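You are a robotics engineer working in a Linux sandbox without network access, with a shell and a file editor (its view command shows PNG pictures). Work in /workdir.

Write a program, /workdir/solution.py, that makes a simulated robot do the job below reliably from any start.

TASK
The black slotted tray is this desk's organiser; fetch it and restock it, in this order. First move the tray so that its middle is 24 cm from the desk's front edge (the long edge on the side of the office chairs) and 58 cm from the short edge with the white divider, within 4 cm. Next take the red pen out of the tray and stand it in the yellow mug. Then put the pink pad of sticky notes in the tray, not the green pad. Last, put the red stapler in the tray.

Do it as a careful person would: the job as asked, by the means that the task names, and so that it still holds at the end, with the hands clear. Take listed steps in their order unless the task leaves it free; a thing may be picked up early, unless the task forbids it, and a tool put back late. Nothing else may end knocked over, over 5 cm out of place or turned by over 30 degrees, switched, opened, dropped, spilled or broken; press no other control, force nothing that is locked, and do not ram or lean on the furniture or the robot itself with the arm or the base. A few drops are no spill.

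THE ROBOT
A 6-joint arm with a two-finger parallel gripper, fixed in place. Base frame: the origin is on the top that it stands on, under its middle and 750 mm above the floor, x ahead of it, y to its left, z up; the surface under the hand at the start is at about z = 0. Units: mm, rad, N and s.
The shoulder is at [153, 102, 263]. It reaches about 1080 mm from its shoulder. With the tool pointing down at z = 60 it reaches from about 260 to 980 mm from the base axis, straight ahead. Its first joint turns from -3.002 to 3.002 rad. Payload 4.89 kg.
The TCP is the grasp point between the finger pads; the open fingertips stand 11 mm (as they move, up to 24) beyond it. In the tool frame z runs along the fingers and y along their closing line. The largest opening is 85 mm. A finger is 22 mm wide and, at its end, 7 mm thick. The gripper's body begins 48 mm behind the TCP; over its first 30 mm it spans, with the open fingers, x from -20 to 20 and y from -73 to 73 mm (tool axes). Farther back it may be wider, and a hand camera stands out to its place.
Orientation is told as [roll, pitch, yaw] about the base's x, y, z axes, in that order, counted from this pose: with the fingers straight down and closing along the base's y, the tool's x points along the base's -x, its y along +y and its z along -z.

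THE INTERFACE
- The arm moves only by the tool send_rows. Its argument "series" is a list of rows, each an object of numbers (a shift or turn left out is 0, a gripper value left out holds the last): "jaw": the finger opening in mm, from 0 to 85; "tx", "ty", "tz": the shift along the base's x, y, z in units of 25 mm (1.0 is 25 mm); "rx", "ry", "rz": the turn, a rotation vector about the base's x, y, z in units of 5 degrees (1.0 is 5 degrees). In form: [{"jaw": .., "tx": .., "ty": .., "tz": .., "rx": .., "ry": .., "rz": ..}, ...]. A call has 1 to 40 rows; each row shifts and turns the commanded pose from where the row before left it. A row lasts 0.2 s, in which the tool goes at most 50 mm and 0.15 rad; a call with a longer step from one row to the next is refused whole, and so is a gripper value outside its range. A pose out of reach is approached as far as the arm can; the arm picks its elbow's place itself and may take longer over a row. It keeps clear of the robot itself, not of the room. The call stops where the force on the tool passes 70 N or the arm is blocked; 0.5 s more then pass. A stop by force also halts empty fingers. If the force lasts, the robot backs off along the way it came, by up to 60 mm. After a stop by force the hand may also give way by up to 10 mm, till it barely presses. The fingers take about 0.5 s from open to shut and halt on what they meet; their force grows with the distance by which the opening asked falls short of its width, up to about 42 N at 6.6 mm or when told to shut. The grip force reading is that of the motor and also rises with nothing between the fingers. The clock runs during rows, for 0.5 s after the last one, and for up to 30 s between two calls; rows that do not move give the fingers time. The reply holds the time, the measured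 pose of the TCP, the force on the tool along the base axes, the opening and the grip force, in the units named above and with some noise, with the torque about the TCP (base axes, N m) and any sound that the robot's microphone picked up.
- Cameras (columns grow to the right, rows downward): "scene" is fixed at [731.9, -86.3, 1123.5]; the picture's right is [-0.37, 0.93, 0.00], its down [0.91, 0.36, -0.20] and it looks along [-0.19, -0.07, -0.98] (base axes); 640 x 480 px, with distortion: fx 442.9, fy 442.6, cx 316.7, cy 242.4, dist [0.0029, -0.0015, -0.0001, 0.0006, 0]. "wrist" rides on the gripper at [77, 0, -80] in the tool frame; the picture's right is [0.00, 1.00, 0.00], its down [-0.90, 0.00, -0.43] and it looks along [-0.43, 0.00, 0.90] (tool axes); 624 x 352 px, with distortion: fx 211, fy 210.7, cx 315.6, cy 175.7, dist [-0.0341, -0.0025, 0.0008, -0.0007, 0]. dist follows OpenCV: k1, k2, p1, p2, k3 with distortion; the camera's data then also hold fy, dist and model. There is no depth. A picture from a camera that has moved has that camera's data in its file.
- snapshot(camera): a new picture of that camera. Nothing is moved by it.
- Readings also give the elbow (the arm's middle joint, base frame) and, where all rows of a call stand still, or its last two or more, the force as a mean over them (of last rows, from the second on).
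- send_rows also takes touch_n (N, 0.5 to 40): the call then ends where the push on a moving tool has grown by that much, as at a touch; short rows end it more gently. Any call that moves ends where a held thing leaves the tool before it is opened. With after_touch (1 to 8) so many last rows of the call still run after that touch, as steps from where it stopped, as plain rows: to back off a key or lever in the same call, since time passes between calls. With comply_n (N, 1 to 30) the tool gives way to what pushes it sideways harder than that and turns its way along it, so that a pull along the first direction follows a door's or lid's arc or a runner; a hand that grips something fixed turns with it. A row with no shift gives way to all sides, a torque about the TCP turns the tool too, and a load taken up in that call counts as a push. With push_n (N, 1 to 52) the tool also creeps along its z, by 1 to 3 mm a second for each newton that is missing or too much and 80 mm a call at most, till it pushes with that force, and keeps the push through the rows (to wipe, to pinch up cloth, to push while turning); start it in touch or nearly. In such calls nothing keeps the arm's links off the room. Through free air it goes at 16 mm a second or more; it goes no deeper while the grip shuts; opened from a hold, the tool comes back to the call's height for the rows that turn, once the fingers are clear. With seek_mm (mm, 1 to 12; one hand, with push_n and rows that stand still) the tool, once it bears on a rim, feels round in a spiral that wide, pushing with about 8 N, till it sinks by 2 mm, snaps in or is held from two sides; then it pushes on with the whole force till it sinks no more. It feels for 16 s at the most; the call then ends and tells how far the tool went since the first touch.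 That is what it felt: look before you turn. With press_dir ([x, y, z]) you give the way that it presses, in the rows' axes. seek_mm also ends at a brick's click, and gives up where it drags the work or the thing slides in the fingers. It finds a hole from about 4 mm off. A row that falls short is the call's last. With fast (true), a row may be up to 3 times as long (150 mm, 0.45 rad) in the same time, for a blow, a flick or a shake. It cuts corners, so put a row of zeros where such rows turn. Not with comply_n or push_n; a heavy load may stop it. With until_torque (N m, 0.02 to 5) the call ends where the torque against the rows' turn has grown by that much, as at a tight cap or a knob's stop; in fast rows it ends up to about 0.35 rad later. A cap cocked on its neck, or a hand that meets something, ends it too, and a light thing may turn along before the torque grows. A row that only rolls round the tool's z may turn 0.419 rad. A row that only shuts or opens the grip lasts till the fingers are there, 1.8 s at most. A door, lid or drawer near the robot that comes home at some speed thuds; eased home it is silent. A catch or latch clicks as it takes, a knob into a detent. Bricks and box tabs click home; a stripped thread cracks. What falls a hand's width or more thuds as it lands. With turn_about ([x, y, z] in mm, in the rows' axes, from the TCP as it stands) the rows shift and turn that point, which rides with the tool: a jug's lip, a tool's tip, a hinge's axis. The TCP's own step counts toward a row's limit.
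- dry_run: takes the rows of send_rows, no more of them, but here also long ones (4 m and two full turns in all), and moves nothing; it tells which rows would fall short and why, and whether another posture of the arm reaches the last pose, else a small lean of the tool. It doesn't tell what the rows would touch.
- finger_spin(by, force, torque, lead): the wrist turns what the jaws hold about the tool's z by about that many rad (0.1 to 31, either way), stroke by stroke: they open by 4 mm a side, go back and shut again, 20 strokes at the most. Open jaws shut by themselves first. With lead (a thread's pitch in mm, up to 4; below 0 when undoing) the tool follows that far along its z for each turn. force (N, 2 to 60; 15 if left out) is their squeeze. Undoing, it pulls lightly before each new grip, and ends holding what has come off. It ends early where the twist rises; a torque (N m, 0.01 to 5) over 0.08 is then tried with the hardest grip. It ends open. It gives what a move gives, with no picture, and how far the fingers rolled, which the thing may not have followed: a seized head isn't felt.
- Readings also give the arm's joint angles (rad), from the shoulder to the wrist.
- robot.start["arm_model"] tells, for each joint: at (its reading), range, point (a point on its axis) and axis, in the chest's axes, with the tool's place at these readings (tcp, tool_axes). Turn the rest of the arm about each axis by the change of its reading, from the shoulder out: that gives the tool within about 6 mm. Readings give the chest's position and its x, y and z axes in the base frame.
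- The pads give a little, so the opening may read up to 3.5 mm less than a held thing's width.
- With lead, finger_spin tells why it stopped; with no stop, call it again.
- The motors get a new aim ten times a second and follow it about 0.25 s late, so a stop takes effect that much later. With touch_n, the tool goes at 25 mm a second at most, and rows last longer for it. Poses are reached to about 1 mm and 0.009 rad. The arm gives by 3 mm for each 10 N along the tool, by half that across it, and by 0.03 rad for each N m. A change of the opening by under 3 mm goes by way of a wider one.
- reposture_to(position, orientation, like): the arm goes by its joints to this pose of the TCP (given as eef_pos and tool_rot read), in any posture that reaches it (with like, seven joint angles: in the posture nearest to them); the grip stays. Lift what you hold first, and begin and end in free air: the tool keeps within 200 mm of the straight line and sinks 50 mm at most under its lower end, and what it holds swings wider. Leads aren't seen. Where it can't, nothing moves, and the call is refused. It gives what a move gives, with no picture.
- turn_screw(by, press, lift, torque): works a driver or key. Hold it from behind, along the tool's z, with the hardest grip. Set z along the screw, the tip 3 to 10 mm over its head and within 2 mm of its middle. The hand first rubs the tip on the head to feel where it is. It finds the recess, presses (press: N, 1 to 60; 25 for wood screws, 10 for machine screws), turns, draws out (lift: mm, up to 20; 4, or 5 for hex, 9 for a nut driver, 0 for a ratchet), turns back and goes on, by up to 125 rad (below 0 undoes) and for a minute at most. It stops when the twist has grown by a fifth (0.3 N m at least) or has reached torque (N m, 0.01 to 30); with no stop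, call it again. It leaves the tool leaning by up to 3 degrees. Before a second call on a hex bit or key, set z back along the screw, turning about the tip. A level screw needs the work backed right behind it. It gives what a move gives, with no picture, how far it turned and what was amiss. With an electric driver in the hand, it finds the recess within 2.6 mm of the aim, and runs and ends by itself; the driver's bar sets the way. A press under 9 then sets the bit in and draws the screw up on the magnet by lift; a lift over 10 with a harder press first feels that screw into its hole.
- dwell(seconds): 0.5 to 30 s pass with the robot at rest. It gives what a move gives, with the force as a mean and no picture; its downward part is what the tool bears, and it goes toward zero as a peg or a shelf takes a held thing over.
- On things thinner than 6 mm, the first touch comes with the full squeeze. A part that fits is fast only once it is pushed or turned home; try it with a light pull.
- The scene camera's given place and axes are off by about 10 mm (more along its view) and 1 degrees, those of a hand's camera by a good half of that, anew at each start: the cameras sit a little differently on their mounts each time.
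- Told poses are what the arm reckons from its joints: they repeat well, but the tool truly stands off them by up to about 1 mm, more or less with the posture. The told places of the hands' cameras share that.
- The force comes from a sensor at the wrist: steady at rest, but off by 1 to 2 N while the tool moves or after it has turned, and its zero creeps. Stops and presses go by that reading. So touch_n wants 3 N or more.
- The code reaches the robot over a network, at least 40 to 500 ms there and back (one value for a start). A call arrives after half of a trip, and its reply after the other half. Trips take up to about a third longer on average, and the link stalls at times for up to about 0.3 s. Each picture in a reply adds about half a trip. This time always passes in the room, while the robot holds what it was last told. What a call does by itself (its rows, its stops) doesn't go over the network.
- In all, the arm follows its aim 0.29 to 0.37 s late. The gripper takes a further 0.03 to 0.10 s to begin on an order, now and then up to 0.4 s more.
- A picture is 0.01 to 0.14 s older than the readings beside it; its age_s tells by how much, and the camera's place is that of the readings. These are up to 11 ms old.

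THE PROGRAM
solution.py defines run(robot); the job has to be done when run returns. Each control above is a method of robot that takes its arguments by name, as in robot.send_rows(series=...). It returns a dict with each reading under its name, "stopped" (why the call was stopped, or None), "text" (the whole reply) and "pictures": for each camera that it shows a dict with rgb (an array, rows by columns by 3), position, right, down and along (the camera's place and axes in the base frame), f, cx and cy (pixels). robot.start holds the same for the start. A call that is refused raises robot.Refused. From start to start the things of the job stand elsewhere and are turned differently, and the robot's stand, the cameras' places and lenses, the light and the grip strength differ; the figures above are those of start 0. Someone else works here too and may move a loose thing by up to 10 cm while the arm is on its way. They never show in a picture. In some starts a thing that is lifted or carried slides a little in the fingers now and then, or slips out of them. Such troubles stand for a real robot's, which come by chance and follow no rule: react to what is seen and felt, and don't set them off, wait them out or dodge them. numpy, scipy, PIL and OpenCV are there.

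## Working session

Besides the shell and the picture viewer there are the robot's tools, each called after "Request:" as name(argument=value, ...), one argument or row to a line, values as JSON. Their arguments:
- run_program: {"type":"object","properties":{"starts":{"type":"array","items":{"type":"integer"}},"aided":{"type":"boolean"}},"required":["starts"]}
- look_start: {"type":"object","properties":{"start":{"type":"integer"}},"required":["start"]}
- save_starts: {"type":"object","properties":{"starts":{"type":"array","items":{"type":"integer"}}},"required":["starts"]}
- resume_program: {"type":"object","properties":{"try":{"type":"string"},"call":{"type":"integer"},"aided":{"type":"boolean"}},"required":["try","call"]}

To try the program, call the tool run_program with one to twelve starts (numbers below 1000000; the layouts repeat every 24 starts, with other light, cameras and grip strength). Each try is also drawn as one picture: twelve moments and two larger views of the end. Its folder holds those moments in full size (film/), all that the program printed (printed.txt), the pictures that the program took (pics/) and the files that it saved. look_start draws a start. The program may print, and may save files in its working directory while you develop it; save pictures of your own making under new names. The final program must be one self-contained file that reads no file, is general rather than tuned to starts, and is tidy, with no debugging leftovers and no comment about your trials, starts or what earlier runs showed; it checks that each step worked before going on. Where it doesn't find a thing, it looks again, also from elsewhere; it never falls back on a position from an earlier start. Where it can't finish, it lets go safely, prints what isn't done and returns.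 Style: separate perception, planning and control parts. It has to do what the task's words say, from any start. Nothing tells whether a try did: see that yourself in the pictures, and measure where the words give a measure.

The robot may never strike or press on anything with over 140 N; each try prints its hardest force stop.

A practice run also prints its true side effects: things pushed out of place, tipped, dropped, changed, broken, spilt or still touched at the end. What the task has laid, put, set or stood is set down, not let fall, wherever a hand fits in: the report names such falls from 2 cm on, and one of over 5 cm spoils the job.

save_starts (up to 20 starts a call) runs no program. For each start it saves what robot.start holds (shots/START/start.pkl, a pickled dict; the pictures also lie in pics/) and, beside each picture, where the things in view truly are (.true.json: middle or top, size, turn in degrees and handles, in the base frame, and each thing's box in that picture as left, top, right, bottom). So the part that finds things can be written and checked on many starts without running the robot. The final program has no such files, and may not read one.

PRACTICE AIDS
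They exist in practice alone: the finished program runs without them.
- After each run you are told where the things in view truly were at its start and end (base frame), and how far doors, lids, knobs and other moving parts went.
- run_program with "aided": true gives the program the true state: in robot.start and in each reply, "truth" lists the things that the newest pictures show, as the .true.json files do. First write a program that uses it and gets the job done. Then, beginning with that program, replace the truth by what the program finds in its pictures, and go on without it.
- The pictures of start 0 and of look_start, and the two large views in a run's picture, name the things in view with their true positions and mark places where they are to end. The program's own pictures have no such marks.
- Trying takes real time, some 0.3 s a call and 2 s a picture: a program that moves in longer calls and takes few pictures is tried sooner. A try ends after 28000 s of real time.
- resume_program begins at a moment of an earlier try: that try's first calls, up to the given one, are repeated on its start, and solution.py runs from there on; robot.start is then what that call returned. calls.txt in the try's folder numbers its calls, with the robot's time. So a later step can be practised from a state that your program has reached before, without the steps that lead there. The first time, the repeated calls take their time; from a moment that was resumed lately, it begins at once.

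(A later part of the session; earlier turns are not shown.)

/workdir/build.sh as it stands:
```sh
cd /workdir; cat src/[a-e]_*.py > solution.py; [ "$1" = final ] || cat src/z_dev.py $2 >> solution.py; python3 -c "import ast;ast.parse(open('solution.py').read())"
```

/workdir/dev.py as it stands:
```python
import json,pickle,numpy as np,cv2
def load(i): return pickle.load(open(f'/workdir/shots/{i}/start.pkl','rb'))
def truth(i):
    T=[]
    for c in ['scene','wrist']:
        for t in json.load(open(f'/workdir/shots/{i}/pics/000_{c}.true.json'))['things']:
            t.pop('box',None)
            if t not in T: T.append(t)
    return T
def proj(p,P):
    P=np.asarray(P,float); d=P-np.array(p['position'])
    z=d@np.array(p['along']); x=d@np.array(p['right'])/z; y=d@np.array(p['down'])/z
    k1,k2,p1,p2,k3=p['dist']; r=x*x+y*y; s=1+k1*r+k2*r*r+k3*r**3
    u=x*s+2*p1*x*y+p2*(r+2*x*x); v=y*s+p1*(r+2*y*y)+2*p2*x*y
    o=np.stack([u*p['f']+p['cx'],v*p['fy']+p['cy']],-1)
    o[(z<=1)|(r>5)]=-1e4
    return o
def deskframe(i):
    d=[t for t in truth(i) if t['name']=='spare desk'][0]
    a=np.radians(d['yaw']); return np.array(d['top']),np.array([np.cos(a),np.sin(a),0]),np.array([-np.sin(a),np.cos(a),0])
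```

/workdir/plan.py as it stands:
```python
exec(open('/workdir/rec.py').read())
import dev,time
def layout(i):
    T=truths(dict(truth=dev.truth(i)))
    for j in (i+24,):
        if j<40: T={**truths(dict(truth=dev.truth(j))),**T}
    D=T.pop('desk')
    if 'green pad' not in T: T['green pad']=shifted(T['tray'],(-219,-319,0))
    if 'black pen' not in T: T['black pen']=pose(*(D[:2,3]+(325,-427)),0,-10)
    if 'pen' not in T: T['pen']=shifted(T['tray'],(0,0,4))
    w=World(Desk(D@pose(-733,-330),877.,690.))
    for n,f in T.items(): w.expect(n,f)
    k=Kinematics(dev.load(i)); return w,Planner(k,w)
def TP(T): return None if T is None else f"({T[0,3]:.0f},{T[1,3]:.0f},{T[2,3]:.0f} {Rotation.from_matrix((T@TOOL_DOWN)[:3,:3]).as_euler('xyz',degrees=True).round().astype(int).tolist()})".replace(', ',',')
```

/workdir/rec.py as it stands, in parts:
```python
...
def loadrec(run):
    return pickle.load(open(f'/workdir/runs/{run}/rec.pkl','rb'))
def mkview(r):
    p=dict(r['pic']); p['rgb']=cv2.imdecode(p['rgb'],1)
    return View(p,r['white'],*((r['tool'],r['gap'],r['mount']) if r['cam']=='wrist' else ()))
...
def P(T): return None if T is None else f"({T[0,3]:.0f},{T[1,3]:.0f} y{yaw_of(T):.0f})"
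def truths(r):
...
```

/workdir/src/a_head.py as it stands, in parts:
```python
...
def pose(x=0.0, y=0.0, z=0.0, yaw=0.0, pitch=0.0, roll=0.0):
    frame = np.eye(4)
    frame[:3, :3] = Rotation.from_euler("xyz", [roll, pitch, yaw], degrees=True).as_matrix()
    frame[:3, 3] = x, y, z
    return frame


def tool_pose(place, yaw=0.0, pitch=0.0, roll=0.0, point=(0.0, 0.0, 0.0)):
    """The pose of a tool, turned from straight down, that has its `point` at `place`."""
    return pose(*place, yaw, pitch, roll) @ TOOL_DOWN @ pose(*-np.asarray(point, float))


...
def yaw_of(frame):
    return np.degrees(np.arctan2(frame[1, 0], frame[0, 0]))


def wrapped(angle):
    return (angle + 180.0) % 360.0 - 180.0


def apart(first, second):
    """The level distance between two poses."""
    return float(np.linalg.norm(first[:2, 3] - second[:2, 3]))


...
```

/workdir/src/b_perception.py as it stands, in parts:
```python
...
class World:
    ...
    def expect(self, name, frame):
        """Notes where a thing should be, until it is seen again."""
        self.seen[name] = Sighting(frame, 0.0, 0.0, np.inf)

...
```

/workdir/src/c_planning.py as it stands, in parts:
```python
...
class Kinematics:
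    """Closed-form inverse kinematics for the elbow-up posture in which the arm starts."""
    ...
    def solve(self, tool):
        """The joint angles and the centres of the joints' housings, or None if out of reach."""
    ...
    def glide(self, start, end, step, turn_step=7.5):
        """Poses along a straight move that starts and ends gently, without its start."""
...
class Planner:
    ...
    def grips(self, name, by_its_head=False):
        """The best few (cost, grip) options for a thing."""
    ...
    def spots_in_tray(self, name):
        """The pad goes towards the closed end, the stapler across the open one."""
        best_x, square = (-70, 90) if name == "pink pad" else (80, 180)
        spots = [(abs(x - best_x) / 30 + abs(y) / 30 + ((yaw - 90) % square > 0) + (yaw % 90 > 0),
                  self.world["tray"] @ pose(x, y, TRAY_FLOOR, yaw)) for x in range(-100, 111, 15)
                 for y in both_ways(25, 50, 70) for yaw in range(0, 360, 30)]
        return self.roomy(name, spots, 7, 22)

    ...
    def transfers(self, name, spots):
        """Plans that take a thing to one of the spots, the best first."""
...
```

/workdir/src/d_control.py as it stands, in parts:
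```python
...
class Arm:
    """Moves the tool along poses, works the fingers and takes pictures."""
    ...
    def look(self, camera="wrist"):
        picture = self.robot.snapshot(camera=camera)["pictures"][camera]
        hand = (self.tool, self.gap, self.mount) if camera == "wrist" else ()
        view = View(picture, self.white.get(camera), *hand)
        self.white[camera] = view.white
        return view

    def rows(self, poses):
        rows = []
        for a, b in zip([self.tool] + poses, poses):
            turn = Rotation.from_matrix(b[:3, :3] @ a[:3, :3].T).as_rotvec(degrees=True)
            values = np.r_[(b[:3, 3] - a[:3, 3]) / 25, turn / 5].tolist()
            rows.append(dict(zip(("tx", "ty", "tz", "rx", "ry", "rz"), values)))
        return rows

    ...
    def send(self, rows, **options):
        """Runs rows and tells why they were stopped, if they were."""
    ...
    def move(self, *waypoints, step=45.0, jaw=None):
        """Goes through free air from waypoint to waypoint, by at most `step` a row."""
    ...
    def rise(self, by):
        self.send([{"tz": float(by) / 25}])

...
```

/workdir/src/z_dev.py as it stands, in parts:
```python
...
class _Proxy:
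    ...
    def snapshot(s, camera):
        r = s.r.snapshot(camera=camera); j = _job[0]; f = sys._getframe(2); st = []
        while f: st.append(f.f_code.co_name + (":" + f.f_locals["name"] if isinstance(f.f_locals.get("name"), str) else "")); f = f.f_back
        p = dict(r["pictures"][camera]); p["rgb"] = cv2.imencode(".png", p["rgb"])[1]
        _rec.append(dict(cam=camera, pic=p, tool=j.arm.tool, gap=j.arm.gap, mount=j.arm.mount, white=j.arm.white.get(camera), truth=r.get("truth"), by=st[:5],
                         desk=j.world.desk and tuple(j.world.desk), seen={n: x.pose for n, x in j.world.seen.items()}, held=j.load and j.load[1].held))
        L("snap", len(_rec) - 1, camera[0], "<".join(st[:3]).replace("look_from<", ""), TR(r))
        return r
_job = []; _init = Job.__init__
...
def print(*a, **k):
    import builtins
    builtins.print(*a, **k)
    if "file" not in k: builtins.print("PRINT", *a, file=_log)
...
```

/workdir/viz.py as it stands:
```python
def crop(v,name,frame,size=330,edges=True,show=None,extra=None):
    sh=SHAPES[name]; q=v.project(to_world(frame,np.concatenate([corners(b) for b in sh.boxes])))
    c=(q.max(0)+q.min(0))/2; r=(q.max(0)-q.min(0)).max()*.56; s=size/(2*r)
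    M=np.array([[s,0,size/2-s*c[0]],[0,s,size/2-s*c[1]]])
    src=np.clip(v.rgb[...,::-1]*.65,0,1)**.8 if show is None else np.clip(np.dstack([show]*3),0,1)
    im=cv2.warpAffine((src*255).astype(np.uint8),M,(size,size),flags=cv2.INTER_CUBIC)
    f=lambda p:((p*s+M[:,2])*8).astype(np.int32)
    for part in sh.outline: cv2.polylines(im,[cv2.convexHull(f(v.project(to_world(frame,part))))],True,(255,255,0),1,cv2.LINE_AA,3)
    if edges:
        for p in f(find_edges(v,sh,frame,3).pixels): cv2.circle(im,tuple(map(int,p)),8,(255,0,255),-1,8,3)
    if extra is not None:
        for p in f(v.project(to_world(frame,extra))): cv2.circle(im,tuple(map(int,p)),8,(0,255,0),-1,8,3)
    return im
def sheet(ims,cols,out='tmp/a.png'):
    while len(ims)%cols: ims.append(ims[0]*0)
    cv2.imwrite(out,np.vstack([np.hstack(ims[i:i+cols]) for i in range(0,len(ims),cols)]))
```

Request:
run_program(
  starts=[3,6,13,18,10,17],
  aided=true,
)

```text
start 3: the program ran to its end; ended at 627 s after 258 calls; force stops 0; side effects: none; picture: runs/015_start3/film.png
truly, at the start (base frame, mm): letter tray middle [605.0, -328.0, 33.0], turned 45.0 degrees; spare desk top [477.0, -329.0, 0.0], turned -45.0 degrees; pen middle [605.0, -328.0, 9.0], turned -45.0 degrees; mug middle [427.0, 32.0, 48.0], turned 180.0 degrees; sticky notes middle [253.0, -494.0, 5.0], turned 117.0 degrees; letter tray top [605.0, -328.0, 4.0], turned 45.0 degrees; stapler middle [528.0, -575.0, 16.0], turned 74.0 degrees; sticky notes middle [386.0, -646.0, 5.0], turned -45.0 degrees; stapler arm middle [529.0, -573.0, 41.0], turned to -0.0 degrees (shut 0.0, open 9.0)
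truly, at the end (base frame, mm): letter tray middle [242.0, -252.0, 33.0], turned 56.0 degrees; spare desk top [477.0, -329.0, 0.0], turned -45.0 degrees; pen middle [440.0, 38.0, 65.0], turned -55.0 degrees; mug middle [427.0, 32.0, 48.0], turned 180.0 degrees; sticky notes middle [183.0, -214.0, 9.0], turned 146.0 degrees; letter tray top [242.0, -252.0, 4.0], turned 56.0 degrees; stapler middle [402.0, -363.0, 16.0], turned 55.0 degrees; stapler arm middle [403.0, -362.0, 41.0], turned to -0.0 degrees (shut 0.0, open 9.0)
truly, parts that move: stapler arm turns from 0 (shut) to 9 (open) degrees: -0 at the start, -0 to 2.3 on the way, -0 at the end; cable flap turns from 0 (shut) to 88 (open) degrees: 37 at the start, 37 to 37 on the way, 37 at the end
Trying to stand the red pen in the mug: a move ended early (stopped in row 14: the held thing left the tool; the commanded pose is now the measured one).
Trying to put the pink pad in the tray: the fingers met something on their way round the pink pad.
Trying to put the pink pad in the tray: the fingers met something on their way round the pink pad.
Trying to put the pink pad in the tray: the pink pad slipped out of the fingers.
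Trying to move the tray to its place: the hand can't get at the stapler.
Trying to move the tray to its place: the hand can't get at the stapler.
Trying to move the tray to its place: the hand can't get at the stapler.
Trying to move the tray to its place: the hand can't get at the stapler.
Trying to move the tray to its place: the hand can't get at the stapler.
Trying to move the tray to its place: the hand can't get at the stapler.
Trying to move the tray to its place: the hand can't get at the stapler.
Trying to move the tray to its place: the hand can't get at the stapler.
Trying to move the tray to its place: the hand can't get at the stapler.
Trying to move the tray to its place: the hand can't get at the stapler.
Stopping: could not move the tray to its place.
Not done: move the tray to its place.

start 6: the program ran to its end; ended at 557 s after 219 calls; force stops 0; side effects: green notes tipped; green notes on the floor; green notes was pushed out of place; picture: runs/015_start6/film.png
truly, at the start (base frame, mm): letter tray middle [569.0, -173.0, 33.0], turned 45.0 degrees; spare desk top [477.0, -258.0, 0.0], turned -45.0 degrees; pen middle [569.0, -173.0, 9.0], turned -45.0 degrees; mug middle [416.0, 255.0, 48.0], turned -69.0 degrees; sticky notes middle [414.0, -575.0, 5.0], turned -10.0 degrees; letter tray top [569.0, -173.0, 4.0], turned 45.0 degrees; stapler middle [699.0, -447.0, 16.0], turned 36.0 degrees
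truly, at the end (base frame, mm): letter tray middle [297.0, -110.0, 33.0], turned 9.0 degrees; spare desk top [477.0, -258.0, 0.0], turned -45.0 degrees; pen middle [391.0, 287.0, 76.0], turned -39.0 degrees; mug middle [416.0, 255.0, 48.0], turned -69.0 degrees; sticky notes middle [312.0, -40.0, 9.0], turned 9.0 degrees; letter tray top [297.0, -110.0, 4.0], turned 9.0 degrees; stapler middle [321.0, -298.0, 16.0], turned 9.0 degrees; stapler arm middle [323.0, -297.0, 41.0], turned to -0.0 degrees (shut 0.0, open 9.0)
truly, parts that move: stapler arm turns from 0 (shut) to 9 (open) degrees: -0 at the start, -0 to 1.4 on the way, -0 at the end; cable flap turns from 0 (shut) to 88 (open) degrees: 37 at the start, 37 to 37 on the way, 37 at the end
Trying to stand the red pen in the mug: the pen slipped out of the fingers.
Trying to put the pink pad in the tray: a move ended early (stopped in row 16: the held thing left the tool; the commanded pose is now the measured one).
Trying to move the tray to its place: the hand can't get at the stapler.
Trying to move the tray to its place: the hand can't get at the stapler.
Trying to move the tray to its place: the hand can't get at the stapler.
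Trying to move the tray to its place: the hand can't get at the stapler.
Trying to move the tray to its place: the hand can't get at the stapler.
Trying to move the tray to its place: the hand can't get at the stapler.
Trying to move the tray to its place: the hand can't get at the stapler.
Trying to move the tray to its place: the hand can't get at the stapler.
Trying to move the tray to its place: the hand can't get at the stapler.
Trying to move the tray to its place: the hand can't get at the stapler.
Stopping: could not move the tray to its place.
Not done: move the tray to its place.

start 13: the program ran to its end; ended at 305 s after 132 calls; force stops 0; side effects: none; picture: runs/015_start13/film.png
truly, at the start (base frame, mm): letter tray middle [723.0, -211.0, 33.0], turned 45.0 degrees; spare desk top [513.0, -293.0, 0.0], turned -45.0 degrees; pen middle [723.0, -211.0, 9.0], turned -45.0 degrees; mug middle [478.0, 216.0, 48.0], turned 73.0 degrees; sticky notes middle [704.0, -515.0, 5.0], turned 92.0 degrees; letter tray top [723.0, -211.0, 4.0], turned 45.0 degrees; stapler middle [872.0, -520.0, 16.0], turned 117.0 degrees
truly, at the end (base frame, mm): letter tray middle [347.0, -249.0, 33.0], turned 57.0 degrees; spare desk top [513.0, -293.0, 0.0], turned -45.0 degrees; pen middle [457.0, 216.0, 76.0], turned -47.0 degrees; mug middle [478.0, 216.0, 48.0], turned 73.0 degrees; sticky notes middle [287.0, -212.0, 9.0], turned 147.0 degrees; letter tray top [347.0, -249.0, 4.0], turned 57.0 degrees; stapler middle [414.0, -293.0, 20.0], turned 57.0 degrees; stapler arm middle [415.0, -291.0, 45.0], turned to -0.0 degrees (shut 0.0, open 9.0); sticky notes middle [503.0, -529.0, 5.0], turned -45.0 degrees
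truly, parts that move: stapler arm turns from 0 (shut) to 9 (open) degrees: -0 at the start, -0 to -0 on the way, -0 at the end; cable flap turns from 0 (shut) to 88 (open) degrees: 37 at the start, 37 to 37 on the way, 37 at the end
The job is done.

start 18: the program ran to its end; ended at 329 s after 158 calls; force stops 0; side effects: none; picture: runs/015_start18/film.png
truly, at the start (base frame, mm): letter tray middle [707.0, -311.0, 33.0], turned 45.0 degrees; spare desk top [513.0, -293.0, 0.0], turned -45.0 degrees; pen middle [707.0, -311.0, 9.0], turned -45.0 degrees; mug middle [425.0, 134.0, 48.0], turned -97.0 degrees; sticky notes middle [514.0, -407.0, 5.0], turned -135.0 degrees; letter tray top [707.0, -311.0, 4.0], turned 45.0 degrees; stapler middle [704.0, -797.0, 16.0], turned 123.0 degrees
truly, at the end (base frame, mm): letter tray middle [339.0, -259.0, 33.0], turned 58.0 degrees; spare desk top [513.0, -293.0, 0.0], turned -45.0 degrees; pen middle [410.0, 170.0, 75.0], turned -39.0 degrees; mug middle [425.0, 134.0, 48.0], turned -97.0 degrees; sticky notes middle [279.0, -222.0, 9.0], turned -123.0 degrees; letter tray top [339.0, -259.0, 4.0], turned 58.0 degrees; stapler middle [389.0, -292.0, 20.0], turned 147.0 degrees; stapler arm middle [388.0, -291.0, 45.0], turned to -0.0 degrees (shut 0.0, open 9.0); sticky notes middle [488.0, -629.0, 5.0], turned -45.0 degrees
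truly, parts that move: stapler arm turns from 0 (shut) to 9 (open) degrees: -0 at the start, -0 to -0 on the way, -0 at the end; cable flap turns from 0 (shut) to 88 (open) degrees: 37 at the start, 37 to 37 on the way, 37 at the end
Trying to stand the red pen in the mug: a move ended early (stopped in row 12: the held thing left the tool; the commanded pose is now the measured one).
Trying to put the pink pad in the tray: the pink pad is not between the fingers.
The job is done.

start 10: the program ran to its end; ended at 420 s after 145 calls; force stops 0; side effects: none; picture: runs/015_start10/film.png
truly, at the start (base frame, mm): letter tray middle [755.0, -178.0, 33.0], turned 45.0 degrees; spare desk top [548.0, -258.0, 0.0], turned -45.0 degrees; pen middle [755.0, -178.0, 9.0], turned -45.0 degrees; mug middle [566.0, 139.0, 48.0], turned -24.0 degrees; sticky notes middle [639.0, -370.0, 5.0], turned -125.0 degrees; letter tray top [755.0, -178.0, 4.0], turned 45.0 degrees; stapler middle [837.0, -493.0, 16.0], turned -123.0 degrees
truly, at the end (base frame, mm): letter tray middle [375.0, -212.0, 33.0], turned 45.0 degrees; spare desk top [548.0, -258.0, 0.0], turned -45.0 degrees; pen middle [533.0, 165.0, 75.0], turned -49.0 degrees; mug middle [566.0, 139.0, 48.0], turned -24.0 degrees; sticky notes middle [327.0, -163.0, 9.0], turned -135.0 degrees; letter tray top [375.0, -212.0, 4.0], turned 45.0 degrees; stapler middle [837.0, -493.0, 16.0], turned -123.0 degrees; stapler arm middle [836.0, -494.0, 41.0], turned to -0.0 degrees (shut 0.0, open 9.0); pen middle [870.0, -686.0, 5.0], turned -10.0 degrees; sticky notes middle [536.0, -496.0, 5.0], turned -45.0 degrees; cable flap middle [1028.0, -127.0, 27.0], turned to 37.0 degrees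 (shut 0.0, open 88.0)
truly, parts that move: stapler arm turns from 0 (shut) to 9 (open) degrees: -0 at the start, -0 to -0 on the way, -0 at the end; cable flap turns from 0 (shut) to 88 (open) degrees: 37 at the start, 37 to 37 on the way, 37 at the end
Trying to put the pink pad in the tray: the pink pad is not between the fingers.
Trying to put the stapler in the tray: the hand can't get at the stapler.
Trying to put the stapler in the tray: the hand can't get at the stapler.
Trying to put the stapler in the tray: the hand can't get at the stapler.
Trying to put the stapler in the tray: the hand can't get at the stapler.
Trying to put the stapler in the tray: the hand can't get at the stapler.
Trying to put the stapler in the tray: the hand can't get at the stapler.
Trying to put the stapler in the tray: the hand can't get at the stapler.
Trying to put the stapler in the tray: the hand can't get at the stapler.
Trying to put the stapler in the tray: the hand can't get at the stapler.
Trying to put the stapler in the tray: the hand can't get at the stapler.
Stopping: could not put the stapler in the tray.
Not done: put the stapler in the tray.

start 17: the program ran to its end; ended at 255 s after 121 calls; force stops 0; side effects: none; picture: runs/015_start17/film.png
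truly, at the start (base frame, mm): letter tray middle [701.0, -232.0, 33.0], turned 45.0 degrees; spare desk top [513.0, -293.0, 0.0], turned -45.0 degrees; pen middle [701.0, -232.0, 9.0], turned -45.0 degrees; mug middle [426.0, 121.0, 48.0], turned -76.0 degrees; sticky notes middle [538.0, -451.0, 5.0], turned -2.0 degrees; letter tray top [701.0, -232.0, 4.0], turned 45.0 degrees; stapler middle [854.0, -541.0, 16.0], turned -157.0 degrees; sticky notes middle [482.0, -551.0, 5.0], turned -45.0 degrees
truly, at the end (base frame, mm): letter tray middle [347.0, -251.0, 33.0], turned 57.0 degrees; spare desk top [513.0, -293.0, 0.0], turned -45.0 degrees; pen middle [405.0, 156.0, 75.0], turned -52.0 degrees; mug middle [426.0, 121.0, 48.0], turned -76.0 degrees; sticky notes middle [288.0, -214.0, 9.0], turned 57.0 degrees; letter tray top [347.0, -251.0, 4.0], turned 57.0 degrees; stapler middle [414.0, -294.0, 20.0], turned -123.0 degrees; stapler arm middle [413.0, -296.0, 45.0], turned to -0.0 degrees (shut 0.0, open 9.0); sticky notes middle [482.0, -551.0, 5.0], turned -45.0 degrees
truly, parts that move: stapler arm turns from 0 (shut) to 9 (open) degrees: -0 at the start, -0 to -0 on the way, -0 at the end; cable flap turns from 0 (shut) to 88 (open) degrees: 37 at the start, 37 to 37 on the way, 37 at the end
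The job is done.
```

```bash
cd /workdir && ./lg 015_start6 "approach stapler" 34 250; echo; ./lg 015_start3 "approach stapler" 14 250
```

```text
approach stapler (700.6,-445.7,0 y-143.7) -> ((701,-446,25.4 [0,0,36]),62,[(701,-446,48.4 [0,0,36]),(351,-458,48.4 [0,0,9]),(326,-297,48.4 [0,0,9])],(326.4,-297,4 y-171.2)) mark (304.5,-216.1,0 y-45.1) [3.1s]
send n=1 t=306 (701,-446,103.7 [0,0,36]) gap=61.9 g=0 F=[-1.3,7.8,1.5] 
send n=27 {touch_n: 5} t=312.2 (701,-445,25.9 [0,0,36]) gap=61.9 g=0 F=[-0.2,0,0.1] 
snap 37 w take:stapler<transfer:stapler<stock:stapler 
confirm stapler m=0.92 d=1.2
send n=3 t=314.6 (701,-445,26.1 [0,0,36]) gap=38 g=31 F=[-0.2,-0.8,1.9] [-0.1,0.17,0.07] 
send n=2 t=315.9 (700,-446,48.6 [0,0,36]) gap=37.7 g=2 F=[-0.4,0.5,0.2] 
send n=21 t=321 (352,-458,48.2 [0,0,9]) gap=35.1 g=31 F=[1.9,-2.5,-0.1] [0.35,0.17,0.03] T:stickynotes[251,-537,-72,-46,94] 
send n=10 t=323.9 (326,-297,48.5 [0,0,9]) gap=35.1 g=31 F=[0.2,-4.1,0] [0.25,0.08,0.07] [(heard,thud,thud)] T:lettertray[297,-111,33,9,0] stickynotes[312,-40,9,9,0] 
send n=8 {touch_n: 6} t=325.2 (326,-298,47.4 [0,0,9]) gap=35.1 g=31 F=[-0.4,-1.3,0.1] [0.12,0.15,-0.04] row 3: the force on the tool chang 
send n=8 {touch_n: 6} t=326.5 (326,-298,47.2 [0,0,9]) gap=35.1 g=31 F=[-0.2,-0.1,1.2] [-0.04,0.09,-0.02] row 3: the force on the tool chang 
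send n=3 t=328.4 (326,-297,47.1 [0,0,9]) gap=62.4 g=0 F=[-0.5,0.2,0.1] 
send n=5 t=330.3 (326,-297,109.1 [0,0,9]) gap=62.4 g=0 F=[-0.3,-0.1,-0.3] 
send n=13 t=333.8 (346,-319,198.8 [0,7,-48]) gap=85 g=0 F=[0.4,-2.5,-1.3] 
snap 38 w look_at:stapler<locate:stapler 
locate stapler (323.2,-296.4,4 y-171.7) [ 0.94 1. 277.45] 
send n=14 t=338.1 (368,-210,343.7 [0,14,8]) gap=85 g=0 F=[-0.6,1.8,-0.7] 
snap 39 w look_at:tray<locate:tray 
send n=29 t=345.6 (277,-165,343.5 [0,14,-111]) gap=85 g=0 F=[2,-6,-0.9] 
snap 40 w look_at:tray<locate:tray 
locate tray (296.4,-112.5,0 y-81.2) [ 0.77 0.93 432.32] 
send n=32 t=353.5 (364,235,220.9 [0,-18,38]) gap=85 g=0 F=[0,0.3,0.7] 
snap 41 w look_at:mug<locate:mug 
locate mug (412.5,272.6,0 y-67.9) [ 0.77 1. 308.88] 
approach tray (296.4,-112.5,0 y-81.2) -> None mark (304.5,-216.1,0 y-45.1) 
send n=22 t=361.4 (343,-319,199 [0,7,-48]) gap=85 g=0 F=[1,-3.1,-1] 
snap 42 w look_at:stapler<locate:stapler 
locate stapler (323.5,-297.1,0 y-171.7) [ 0.97 1. 282.35] 
approach stapler (323.5,-297.1,0 y-171.7) -> None mark (304.5,-216.1,0 y-45.1) [3.2s]
PRINT Trying to move the tray to its place: the hand cant get at the stapler.
send n=14 t=368.8 (350,-104,343.8 [0,14,9]) gap=85 g=0 F=[-0.8,2.1,-0.3] 
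snap 43 w look_at:tray<locate:tray 
locate tray (296.6,-112.6,0 y-81.2) [ 0.8 1. 432.57] 
send n=13 t=372.9 (364,236,221 [0,-17,38]) gap=85 g=0 F=[-0.8,1.2,1.2] 

approach stapler (527.4,-575,0 y-105.8) -> ((527,-575,25.4 [0,0,-106]),62,[(527,-575,48.4 [0,0,-106]),(509,-448,48.4 [0,0,-127]),(380,-350,48.4 [0,0,-127])],(379.9,-349.5,4 y-127.3)) mark (302.1,-286.2,0 y-45) [3.4s]
send n=1 t=349.3 (528,-575,103.8 [0,0,-106]) gap=62 g=0 F=[0.9,-0.5,-0.2] 
send n=27 {touch_n: 5} t=355.4 (528,-575,25 [0,0,-106]) gap=62 g=0 F=[-0.8,0.8,0.7] 
snap 44 w take:stapler<transfer:stapler<stock:stapler 
confirm stapler m=0.96 d=2.1
send n=3 t=357.4 (528,-575,25.1 [0,0,-106]) gap=38 g=28 F=[-1.7,1.4,1] [-0.03,-0.07,0] 
send n=2 t=358.5 (527,-575,48.2 [0,0,-106]) gap=38 g=28 F=[0,0.2,-2.5] [-0.05,0,-0.01] 
send n=8 t=360.9 (509,-448,48.6 [0,0,-127]) gap=38 g=28 F=[-0.7,1,-2.5] [-0.15,-0.09,-0.01] 
send n=10 t=363.6 (381,-350,49.7 [0,0,-127]) gap=36.8 g=28 F=[2.5,-1.5,2.8] [-0.18,-0.24,-0.02] T:lettertray[245,-255,33,56,0] stickynotes[186,-217,9,146,0] SLID stapler [2,14,18] [394,-357,23,56,33] 
send n=1 t=364.6 (380,-350,49.7 [0,0,-127]) gap=36.8 g=28 F=[4.3,0,6.1] [-0.21,-0.45,0.13] 
send n=9 {touch_n: 6} t=365.9 (380,-349,47.2 [0,0,-127]) gap=36.8 g=28 F=[-0.5,-0.4,1.2] [-0.03,0.05,-0.06] row 4: the force on the tool chang T:lettertray[242,-252,33,56,0] stickynotes[183,-214,9,146,0] 
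send n=8 {touch_n: 6} t=367.1 (379,-349,47.5 [0,0,-127]) gap=36.8 g=28 F=[0,0.6,0.9] [-0.04,0.06,-0.02] row 3: the force on the tool chang 
send n=3 t=368.6 (380,-349,47.4 [0,0,-127]) gap=62 g=0 F=[0.4,0,-0.7] T:SLID stapler [1,5,0] [397,-359,20,55,14] 
send n=5 t=370.4 (379,-349,108.8 [0,0,-127]) gap=62 g=0 F=[0.1,-0.3,-0.1] T:stapler[402,-363,16,55,0] 
```

```bash
cd /workdir && ./lg 015_start3 "approach pink" 40 210 | grep -v "^snap.*locate:[a-z ]*$" | head -34; echo; ./lg 015_start10 "locate stapler" 5 250; grep survey runs/015_start10/log.txt | tail -1 | cut -c1-600; grep -h "^survey" runs/015_*/log.txt | cut -c1-70; grep -c "reaches False" runs/015_*/log.txt
```

```text
approach pink pad (251.5,-495,0 y117.3) -> ((252,-495,15.4 [0,0,-153]),85,[(252,-495,95.4 [0,0,-153]),(260,-259,95.4 [0,0,-127])],(260.5,-258.7,4 y142.7)) mark (302.1,-286.2,0 y-45) [2.9s]
send n=1 t=228.9 (252,-495,95.9 [0,0,-153]) gap=84.8 g=0 F=[-1.9,1,-3.9] 
send n=30 {touch_n: 4} t=235.1 (252,-496,20.7 [0,0,-153]) gap=85 g=0 F=[0.3,0.3,1.4] row 28: the force on the tool chan T:stickynotes[281,-504,5,118,0] 
send n=5 {touch_n: 4} t=236.2 (252,-495,20.6 [0,0,-153]) gap=85 g=1 F=[-0.6,0.9,1.2] row 3: the force on the tool chang 
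send n=1 t=237.1 (252,-495,24.7 [0,0,-153]) gap=84.8 g=0 F=[-0.5,0.1,-0.4] 
PRINT Trying to put the pink pad in the tray: the fingers met something on their way round the pink pad.
send n=10 t=239.9 (252,-494,176.7 [0,0,-153]) gap=84.8 g=0 F=[-0.8,0.4,-1.3] 
send n=19 t=244.4 (262,-523,198.8 [0,7,-69]) gap=84.8 g=0 F=[0.2,0.6,-0.2] 
locate pink pad (280.6,-504.6,0 y117.6) [ 0.98 1. 295.15] 
reaches True 
send n=19 t=251.3 (286,-515,120.3 [0,0,-153]) gap=84.8 g=0 F=[-0.7,0.1,-0.3] 
snap 34 w approach:pink pad<g:approach 
reaches True 
approach pink pad (279.9,-504.9,0 y117.6) -> ((286,-516,15.4 [0,0,-152]),85,[(286,-516,95.4 [0,0,-152]),(270,-266,95.4 [0,0,-127])],(260.5,-258.7,4 y142.7)) mark (302.1,-286.2,0 y-45) [3.4s]
send n=1 t=254.2 (286,-515,97.2 [0,0,-152]) gap=84.8 g=0 F=[-0.8,0.4,-0.2] 
send n=31 {touch_n: 4} t=260.5 (286,-516,20.8 [0,0,-152]) gap=85 g=0 F=[0.5,-0.2,1] row 29: the force on the tool chan 
send n=5 {touch_n: 4} t=261.6 (286,-516,20.8 [0,0,-152]) gap=85 g=0 F=[0.1,0.2,1] row 2: the force on the tool chang 
send n=1 t=262.7 (286,-516,24.6 [0,0,-152]) gap=84.8 g=0 F=[0.1,-0.2,-0.3] 
PRINT Trying to put the pink pad in the tray: the fingers met something on their way round the pink pad.
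send n=10 t=265.4 (286,-515,176.1 [0,0,-152]) gap=84.8 g=0 F=[0,-0.2,0.5] 
send n=19 t=270 (292,-532,199 [0,7,-66]) gap=84.8 g=0 F=[0.1,-0.2,0.4] 
locate pink pad (280.8,-504.2,0 y117.9) [ 0.98 1. 291.19] 
reaches True 
send n=19 t=276.2 (286,-515,120.8 [0,-1,-152]) gap=84.8 g=0 F=[-0.1,0,0.4] 
snap 36 w approach:pink pad<g:approach 
reaches True 
approach pink pad (280,-504.8,0 y27.8) -> ((269,-510,15.4 [0,0,-152]),85,[(269,-510,95.4 [0,0,-152]),(270,-266,95.4 [0,0,-37])],(260.5,-258.7,4 y142.7)) mark (302.1,-286.2,0 y-45) [2.8s]
send n=2 t=279.1 (269,-510,96.2 [0,0,-152]) gap=84.8 g=0 F=[0.1,-0.2,-0.1] 
send n=31 {touch_n: 4} t=286 (270,-511,11 [0,0,-152]) gap=85 g=0 F=[-0.4,-0.2,0.7] row 31: the force on the tool chan 
send n=1 t=286.9 (270,-511,15.1 [0,0,-152]) gap=84.8 g=0 F=[0,-0.6,-0.7] 
snap 37 w take:pink pad<transfer:pink pad<stock:pink pad 
confirm pink pad m=0.89 d=0.6
send n=3 t=288.9 (270,-511,15.4 [0,0,-152]) gap=76 g=28 F=[-0.4,-0.6,0.1] [0.03,-0.05,-0.01] 
send n=5 t=290.6 (270,-510,95.3 [0,0,-152]) gap=76 g=27 F=[-0.1,-0.1,-0.7] [0.01,0.02,-0.02] 

locate stapler (839.1,-491,0 y-130.5) [ 0.93 1. 291.81] 
approach stapler (839.1,-491,0 y-130.5) -> None mark (375.4,-213.3,0 y-45.1) [5.3s]
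approach stapler (839.1,-491,0 y-130.5) -> None mark (375.4,-213.3,0 y-45.1) [5.5s]
PRINT Trying to put the stapler in the tray: the hand cant get at the stapler.
send n=1 t=320.2 (833,-487,202.1 [0,-5,-32]) gap=84.8 g=0 F=[1.5,-0.5,0.7] 
survey desk (-203.8,28.5,0.0 y-45.1) (876.0, 720.0) mount (2.0,-0.6,-3.6 y0.7) [('pink pad', '(640.1,-369.9,0.0 y55.4)'), ('green pad', '(537.3,-495.7,0.0 y135.0)'), ('pen', '(758.6,-177.6,4.0 y-45.6)'), ('tray', '(761.2,-144.3,0.0 y-143.8)'), ('stapler', '(836.6,-493.8,0.0 y57.5)'), ('black pen', '(872.5,-684.3,0.0 y169.9)')] [4.5s]
survey desk (-203.8,28.5,0.0 y-45.1) (876.0, 720.0) mount (2.0,-0.6,-3
survey desk (-241.5,-9.2,0.0 y-45.1) (876.0, 720.0) mount (0.6,-0.8,-1
survey desk (-241.9,-9.9,0.0 y-45.0) (876.0, 720.0) mount (-8.9,-3.7,0
survey desk (-240.7,-6.7,0.0 y-45.2) (876.0, 720.0) mount (6.4,5.5,-6.
survey desk (-277.5,-45.3,0.0 y-45.0) (876.0, 720.0) mount (3.5,-1.8,-
survey desk (-275.0,25.1,0.0 y-45.1) (876.0, 720.0) mount (-4.7,-6.5,6
runs/015_start10/log.txt:0
runs/015_start13/log.txt:0
runs/015_start17/log.txt:0
runs/015_start18/log.txt:0
runs/015_start3/log.txt:0
runs/015_start6/log.txt:0
```

```bash
cd /workdir && grep -n "" runs/015_start6/calls.txt | sed -n '1,2p' | cut -c1-200; grep -E " 31[2-6]\.[0-9]" runs/015_start6/calls.txt | cut -c1-120; grep -E " 35[5-9]\.[0-9]" runs/015_start3/calls.txt | cut -c1-120; grep -h -E "SLID|held thing left| g=([1-9]|1[0-9]) " runs/01[0-5]_*/log.txt | sed -e "s/'//g" -e 's/\.0\b//g' -e 's/, /,/g' -e 's/  */ /g' | grep -v "gap=8[45]" | cut -c1-220 | head -50; cat > tmp/t.py <<'E'
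exec(open('/workdir/plan.py').read())
w,p=layout(10)
w.expect('tray',pose(375,-212,0,-45)); del w.seen['pen']; w.expect('pink pad',pose(327,-163,4,45)); w.expect('stapler',pose(839.1,-491,0,-130.5))
g=p.grips('stapler'); print([(round(c,1),TP(x.tool)) for c,x in g[:5]])
print([p.kinematics.solve(x.tool)[0].round() for c,x in g[:2]], p.kinematics.limits)
print(next(p.transfers('stapler',p.spots_in_tray('stapler')),None) is None)
E
python3 tmp/t.py
```

```text
1:1 0.1 s snapshot
2:2 0.6 s snapshot
138 312.2 s send_rows
139 312.5 s snapshot
140 314.6 s send_rows
141 315.9 s send_rows
172 355.4 s send_rows
173 355.5 s snapshot
174 357.4 s send_rows
175 358.5 s send_rows
send n=8 {} t=114.2 (344,-183,145.9 [0,0,-45]) gap=0 g=33.5 F=[0,1,-0.9] stopped in row 8: the held thing left the tool; the commanded pose is now the measured one [(stopped in row 8,the held thing left the tool; the com
PRINT Trying to stand the red pen in the mug: a move ended early (stopped in row 8: the held thing left the tool; the commanded pose is now the measured one).
send n=19 {} t=217.1 (370,-212,40.3 [0,-1,-45]) gap=62 g=0.1 F=[0.3,0,0.4] stopped in row 16: the held thing left the tool; the commanded pose is now the measured on [(stopped in row 16,the held thing left the tool; the 
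PRINT Trying to put the pink pad in the tray: a move ended early (stopped in row 16: the held thing left the tool; the commanded pose is now the measured one).
send n=15 t=210.6 (524,-405,50.5 [0,7,-60]) gap=61.9 g=0 F=[0.2,-0.4,0] row 12: the held thing left the to T:stickynotes[500,-432,5,101,0] 
PRINT Trying to put the pink pad in the tray: a move ended early (stopped in row 12: the held thing left the tool; the commanded pose is now the measured one).
send n=18 t=131.3 (283,-262,192.4 [-0,0,-44]) gap=0 g=20 F=[-0.4,-0.1,0.2] [0.04,-0.04,0] row 3: the held thing left the too T:pen[297,-311,8,-37,54] 
PRINT Trying to stand the red pen in the mug: a move ended early (stopped in row 3: the held thing left the tool; the commanded pose is now the measured one).
send n=18 t=161.7 (392,-253,261.9 [-0,0,-30]) gap=0 g=22 F=[0.2,0,0.1] [0,0.04,-0.01] row 11: the held thing left the to [(heard,thud,thud)] T:pen[352,-194,9,-57,18] 
PRINT Trying to stand the red pen in the mug: a move ended early (stopped in row 11: the held thing left the tool; the commanded pose is now the measured one).
send n=2 t=76 (604,-385,74.9 [3,-0,-45]) gap=3.2 g=19 F=[-0.3,0.1,-2.9] [-0.29,0.24,0] T:lettertray[692,-296,55,45,1] pen[692,-296,31,-45,1] 
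send n=7 t=78.2 (549,-302,75.4 [3,0,-45]) gap=3.2 g=19 F=[0.1,-0.3,-3.2] [-0.27,0.28,0] T:lettertray[637,-212,56,45,0] pen[637,-212,33,-45,0] 
send n=3 t=227.1 (454,202,121.3 [-0,79,-45]) gap=30.4 g=0 F=[-0.5,-0.2,0.6] T:SLID pen [-0,-1,6] [440,212,75,-44,74] 
send n=2 t=150.6 (779,-42,64.7 [4,-0,-45]) gap=28.4 g=0 F=[-8.9,-5.7,8.5] [(heard,thud)] T:SLID pen [3,-12,154] [808,-71,-109,146,144] 
send n=21 t=81.1 (271,-364,75 [3,0,-33]) gap=2.8 g=39 F=[1.4,0.2,-3.9] [-0.34,0.4,0.05] T:SLID letter tray [-0,0,8] [339,-257,49,57,0] pen[339,-257,25,-33,0] 
send n=22 t=127.5 (578,-344,47.7 [-0,0,-35]) gap=0 g=35 F=[-0.5,0.6,-0.9] [-0.08,-0.05,0] row 8: the held thing left the too T:SLID pen [-2,-50,22] [587,-411,6,-45,72] 
PRINT Trying to stand the red pen in the mug: a move ended early (stopped in row 8: the held thing left the tool; the commanded pose is now the measured one).
send n=20 t=126.2 (693,-178,47.2 [-0,0,-45]) gap=0 g=20 F=[0.5,0.8,0] [-0.11,0.08,0] row 20: the held thing left the to T:SLID pen [-16,-68,22] [685,-267,6,-43,90] 
PRINT Trying to stand the red pen in the mug: a move ended early (stopped in row 20: the held thing left the tool; the commanded pose is now the measured one).
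send n=7 t=84.1 (249,-404,65.5 [3,0,-33]) gap=3.1 g=29 F=[0.6,-0.4,-4] [-0.27,0.29,-0.04] T:SLID letter tray [-0,0,7] [317,-298,39,57,1] pen[317,-299,16,-33,1] 
send n=3 t=160.2 (465,117,121.9 [1,79,-44]) gap=30.4 g=0 F=[-0.4,0.4,0.2] T:SLID pen [-1,1,5] [454,128,75,-48,74] 
send n=10 t=86.8 (336,-189,66.3 [3,0,-81]) gap=3.1 g=27 F=[1,-1.8,-4.3] [0.19,0.55,0.04] T:SLID letter tray [-0,-0,4] [460,-168,43,9,0] pen[460,-168,20,-81,0] 
send n=2 t=92.7 (237,-221,64.1 [3,-0,-81]) gap=34.1 g=0 F=[-0.2,-1.3,-0.1] T:SLID letter tray [1,-2,7] [360,-200,33,9,0] pen[360,-200,9,-81,0] 
send n=3 t=216.8 (545,152,122.4 [1,79,-44]) gap=30.4 g=0 F=[-0.3,0.2,0.7] T:SLID pen [-0,1,7] [533,165,75,-49,74] 
send n=3 t=161 (468,205,122.6 [-1,79,-46]) gap=29.7 g=0 F=[-0.2,0.8,-0.4] T:SLID pen [0,2,8] [457,216,76,-47,81] 
send n=3 t=143.6 (417,142,121.9 [1,80,-44]) gap=29.6 g=0 F=[-0.5,-0.2,0.3] T:SLID pen [-1,2,7] [405,156,75,-52,74] 
send n=17 t=126.5 (438,-326,47.9 [-0,-0,-32]) gap=0 g=30 F=[0.7,0,-1.2] [-0.01,0.09,-0.02] row 12: the held thing left the to T:SLID pen [83,-1,20] [404,-305,8,-32,54] 
PRINT Trying to stand the red pen in the mug: a move ended early (stopped in row 12: the held thing left the tool; the commanded pose is now the measured one).
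send n=3 t=193.2 (422,158,123.5 [1,80,-44]) gap=29.7 g=0 F=[-0.1,-0.4,-0.6] T:SLID pen [-1,-1,5] [410,170,75,-39,78] 
send n=19 t=257.8 (279,-222,37.9 [-0,0,-32]) gap=75.9 g=43 F=[0.1,-0.6,-1] [0.08,0.02,0] T:SLID sticky notes [0,1,5] [279,-222,23,-123,0] 
send n=13 t=86.9 (241,-400,65.9 [3,0,-37]) gap=3.2 g=24 F=[0.8,0.8,-4] [-0.46,0.33,0] T:SLID letter tray [-0,-0,7] [316,-299,39,53,1] pen[314,-303,14,-37,53] 
send n=18 t=128.1 (460,-376,47.3 [-0,0,-37]) gap=0 g=20 F=[-0.1,0.6,-0.3] [-0.08,-0.01,-0.03] row 14: the held thing left the to T:SLID pen [107,11,18] [415,-328,9,-39,179] 
PRINT Trying to stand the red pen in the mug: a move ended early (stopped in row 14: the held thing left the tool; the commanded pose is now the measured one).
send n=3 t=197.3 (439,36,121.9 [0,79,-45]) gap=29.6 g=0 F=[-0.6,0.1,-0.3] T:SLID pen [-14,2,-9] [440,38,65,-55,125] 
send n=10 {touch_n: 4} t=299.6 (270,-267,32.6 [0,0,-37]) gap=62 g=0 F=[-0.6,-0.7,3.8] row 7: the force on the tool chang T:SLID sticky notes [0,2,13] [260,-257,9,-127,0] 
send n=10 t=363.6 (381,-350,49.7 [0,0,-127]) gap=36.8 g=28 F=[2.5,-1.5,2.8] [-0.18,-0.24,-0.02] T:lettertray[245,-255,33,56,0] stickynotes[186,-217,9,146,0] SLID stapler [2,14,18] [394,-357,23,56,33] 
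send n=3 t=368.6 (380,-349,47.4 [-0,0,-127]) gap=62 g=0 F=[0.4,0,-0.7] T:SLID stapler [1,5,0] [397,-359,20,55,14] 
send n=3 t=200.2 (405,278,123 [0,80,-45]) gap=29.6 g=0 F=[-0.6,0.6,0.2] T:SLID pen [-1,-3,6] [391,287,76,-39,78] 
send n=8 t=242.8 (351,-458,49.5 [-0,-0,-81]) gap=75.9 g=31 F=[0.2,1.1,-0.7] [-0.15,0.01,-0.03] T:SLID sticky notes [1,-0,4] [352,-457,35,9,0] 
send n=19 t=246.8 (333,-210,49.7 [0,-0,-81]) gap=62.4 g=0 F=[-0.8,1,0.1] row 16: the held thing left the to T:SLID sticky notes [-105,-9,27] [341,-314,9,9,0] 
PRINT Trying to put the pink pad in the tray: a move ended early (stopped in row 16: the held thing left the tool; the commanded pose is now the measured one).
send n=2 t=315.9 (700,-446,48.6 [0,0,36]) gap=37.7 g=2 F=[-0.4,0.5,0.2] 
[(np.float64(2.2), '(838,-490,27 [3,0,-131])'), (np.float64(2.2), '(838,-490,27 [-3,0,50])'), (np.float64(2.4), '(832,-498,27 [3,0,-131])'), (np.float64(2.4), '(832,-498,27 [-3,0,50])'), (np.float64(2.4), '(837,-494,27 [0,12,-130])')]
[array([-41.,  78.,  25., 106.,  90.,  90.]), array([-41.,  78.,  25., 106.,  90., -90.])] [[-166.00001556  166.00001556]
 [ -90.99984018  108.00007092]
 [  13.00019566  157.00000153]
 [ -62.00015434  269.00006543]
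 [-166.00001556  166.00001556]
 [-171.00021824  171.00021824]]
False
```

```bash
cd /workdir && cat > tmp/t.py <<'E'
exec(open('/workdir/rec.py').read())
R=loadrec('015_start10'); last={}
for i,r in enumerate(R):
    ch={n:P(f) for n,f in r['seen'].items() if n not in last or apart(last[n],f)>8 or (n=='stapler' and abs(wrapped(yaw_of(f)-yaw_of(last[n])))>5)}; last=r['seen']
    if ch: print(i-1,R[i-1]['by'][1:3],ch)
i=[k for k,r in enumerate(R) if 'look_at:stapler' in r['by']][0]
v=mkview(R[i]); T=truths(R[i])
sheet([crop(v,'stapler',T['stapler']),crop(v,'stapler',R[i+1]['seen']['stapler'])],2)
E
python3 tmp/t.py
cat > exp/slide.py <<'E'
def run(robot):
    k=Kinematics(robot.start); a=Arm(robot,k); global _known; _known=set(robot.start); 
    class J: load=None
    _job.append(J)
    def show():
        t=[t for t in a.reading['truth'] if t['name']=='stapler'][0]
        print(a.reading['time'],a.reading['eef_pos'][2],a.gap,a.reading['grip_force'],a.reading['ft_torque'],{x:y for x,y in t.items() if x in('centre','tilt','foot_top_z')})
    a.look(); a.rise(23); show()
    for i in range(5): a.send([{'tx':-0.6}]*2); show()
    cv2.imwrite('s.png',robot.snapshot(camera='wrist')['pictures']['wrist']['rgb'][...,::-1])
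E
sh build.sh dev exp/slide.py
```

```text
2 ['overviews', 'survey'] {'pink pad': '(645,-375 y146)', 'green pad': '(544,-503 y136)', 'pen': '(763,-182 y-46)'}
3 ['overviews', 'survey'] {'tray': '(772,-134 y31)'}
4 ['overviews', 'survey'] {'pink pad': '(634,-371 y146)', 'green pad': '(532,-497 y46)', 'pen': '(749,-179 y-45)', 'tray': '(719,-170 y132)', 'stapler': '(830,-492 y-135)'}
5 ['overviews', 'survey'] {'green pad': '(537,-490 y136)', 'stapler': '(835,-484 y-131)', 'black pen': '(871,-673 y171)'}
10 ['calibrate', 'survey'] {'pen': '(759,-178 y-46)', 'tray': '(761,-144 y-144)', 'stapler': '(837,-494 y57)', 'black pen': '(873,-684 y170)'}
11 ['look_at:tray', 'locate:tray'] {'tray': '(756,-179 y-45)'}
20 ['look_at:mug', 'locate:mug'] {'mug': '(551,149 y-23)'}
22 ['transfer:tray', 'move_tray:pink pad'] {'pen': '(377,-213 y-46)', 'tray': '(375,-213 y-45)'}
37 ['look_at:pink pad', 'locate:pink pad'] {'pink pad': '(733,-376 y57)', 'black pen': '(829,-477 y56)'}
39 ['transfer:pink pad', 'stock:pink pad'] {'pink pad': '(327,-164 y45)'}
41 ['look_at:stapler', 'locate:stapler'] {'stapler': '(839,-491 y-131)'}
```

Request:
resume_program(
  try="015_start6",
  call=140,
  aided=true,
)

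```text
start 6: the program ran to its end; ended at 323 s after 8 calls; force stops 0; side effects: stapler arm is still touched; picture: runs/016_start6/film.png
truly, at the start (base frame, mm): letter tray middle [569.0, -173.0, 33.0], turned 45.0 degrees; spare desk top [477.0, -258.0, 0.0], turned -45.0 degrees; pen middle [569.0, -173.0, 9.0], turned -45.0 degrees; mug middle [416.0, 255.0, 48.0], turned -69.0 degrees; sticky notes middle [414.0, -575.0, 5.0], turned -10.0 degrees; letter tray top [569.0, -173.0, 4.0], turned 45.0 degrees; stapler middle [699.0, -447.0, 16.0], turned 36.0 degrees
truly, at the end (base frame, mm): letter tray middle [314.0, -216.0, 33.0], turned 9.0 degrees; spare desk top [477.0, -258.0, 0.0], turned -45.0 degrees; pen middle [391.0, 287.0, 76.0], turned -39.0 degrees; mug middle [416.0, 255.0, 48.0], turned -69.0 degrees; sticky notes middle [328.0, -143.0, 9.0], turned 9.0 degrees; stapler middle [548.0, -447.0, 16.0], turned 37.0 degrees; stapler arm middle [549.0, -446.0, 41.0], turned to 0.1 degrees (shut 0.0, open 9.0); sticky notes middle [350.0, -491.0, 5.0], turned -45.0 degrees; pen middle [799.0, -686.0, 5.0], turned -10.0 degrees
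truly, parts that move: stapler arm turns from 0 (shut) to 9 (open) degrees: -0 at the start, -0 to 0.2 on the way, 0.1 at the end; cable flap turns from 0 (shut) to 88 (open) degrees: 37 at the start, 37 to 37 on the way, 37 at the end
316.3 49.7 35.6 30.2 [0.11, -0.11, 0.01] {'centre': [698.0, -446.0, 16.0], 'tilt': 0, 'foot_top_z': [0.0, 32.0]}
317.6 49.9 35.1 31.0 [0.07, -0.12, -0.03] {'centre': [669.0, -447.0, 16.0], 'tilt': 0, 'foot_top_z': [0.0, 32.0]}
319.0 49.7 35.1 30.6 [0.02, 0.16, 0.01] {'centre': [638.0, -447.0, 16.0], 'tilt': 0, 'foot_top_z': [0.0, 32.0]}
320.3 49.7 35.1 30.8 [0.06, 0.1, -0.02] {'centre': [609.0, -447.0, 16.0], 'tilt': 0, 'foot_top_z': [0.0, 32.0]}
321.6 49.8 35.1 30.8 [0.0, 0.07, -0.01] {'centre': [579.0, -447.0, 16.0], 'tilt': 0, 'foot_top_z': [0.0, 32.0]}
322.9 49.8 35.1 31.0 [0.04, 0.04, -0.02] {'centre': [548.0, -447.0, 16.0], 'tilt': 0, 'foot_top_z': [0.0, 32.0]}
```

View /workdir/tmp/a.png

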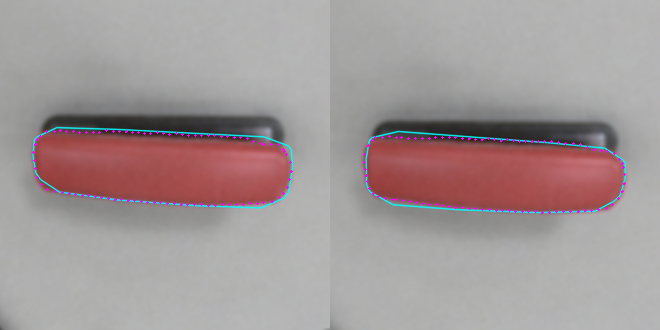

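```bash
cd /workdir && cat > exp/slide.py <<'E'
def run(robot):
    k=Kinematics(robot.start); a=Arm(robot,k); global _known; _known=set(robot.start); 
    class J: load=None
    _job.append(J)
    def show():
        t=[t for t in a.reading['truth'] if t['name']=='stapler'][0]
        print(a.reading['time'],a.reading['eef_pos'][2],a.gap,a.reading['grip_force'],[y for x,y in t.items() if x in('centre','tilt','foot_top_z')])
    a.look(); a.move(tool_pose((509,-448,48.4),-127),step=25); show()
    ps=k.glide(a.tool,tool_pose((380,-350,48.4),-127),25)
    for i in range(0,6): a.send(a.rows(ps[i:i+1])); show()
    cv2.imwrite('s.png',robot.snapshot(camera='wrist')['pictures']['wrist']['rgb'][...,::-1])
E
sh build.sh dev exp/slide.py
```

```text
(no output)
```

Request:
resume_program(
  try="015_start3",
  call=175,
  aided=true,
)

```text
start 3: the program ran to its end; ended at 367 s after 9 calls; force stops 0; side effects: stapler arm is still touched; picture: runs/017_start3/film.png
truly, at the start (base frame, mm): letter tray middle [605.0, -328.0, 33.0], turned 45.0 degrees; spare desk top [477.0, -329.0, 0.0], turned -45.0 degrees; pen middle [605.0, -328.0, 9.0], turned -45.0 degrees; mug middle [427.0, 32.0, 48.0], turned 180.0 degrees; sticky notes middle [253.0, -494.0, 5.0], turned 117.0 degrees; letter tray top [605.0, -328.0, 4.0], turned 45.0 degrees; stapler middle [528.0, -575.0, 16.0], turned 74.0 degrees; sticky notes middle [386.0, -646.0, 5.0], turned -45.0 degrees; stapler arm middle [529.0, -573.0, 41.0], turned to -0.0 degrees (shut 0.0, open 9.0)
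truly, at the end (base frame, mm): letter tray middle [276.0, -269.0, 33.0], turned 53.0 degrees; spare desk top [477.0, -329.0, 0.0], turned -45.0 degrees; pen middle [440.0, 38.0, 65.0], turned -55.0 degrees; mug middle [427.0, 32.0, 48.0], turned 180.0 degrees; sticky notes middle [220.0, -229.0, 9.0], turned 143.0 degrees; letter tray top [276.0, -269.0, 4.0], turned 53.0 degrees; stapler middle [425.0, -385.0, 17.0], turned 53.0 degrees; stapler arm middle [425.0, -384.0, 40.0], turned to 1.4 degrees (shut 0.0, open 9.0); sticky notes middle [386.0, -646.0, 5.0], turned -45.0 degrees
truly, parts that move: stapler arm turns from 0 (shut) to 9 (open) degrees: -0 at the start, -0 to 1.4 on the way, 1.4 at the end; cable flap turns from 0 (shut) to 88 (open) degrees: 37 at the start, 37 to 37 on the way, 37 at the end
361.1 48.6 38.0 28.1 [[509.0, -447.0, 39.0], 0, [23.0, 56.0]]
362.0 49.2 38.0 27.7 [[506.0, -445.0, 40.0], 0, [24.0, 56.0]]
362.9 47.9 38.0 27.9 [[496.0, -437.0, 39.0], 0, [23.0, 55.0]]
363.9 48.9 38.0 28.2 [[481.0, -426.0, 40.0], 0, [24.0, 56.0]]
364.8 49.8 35.6 27.8 [[465.0, -416.0, 17.0], 3, [0.0, 34.0]]
365.7 48.5 35.6 28.0 [[445.0, -400.0, 17.0], 2, [0.0, 33.0]]
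366.6 48.2 35.6 27.6 [[425.0, -385.0, 17.0], 2, [0.0, 33.0]]
```

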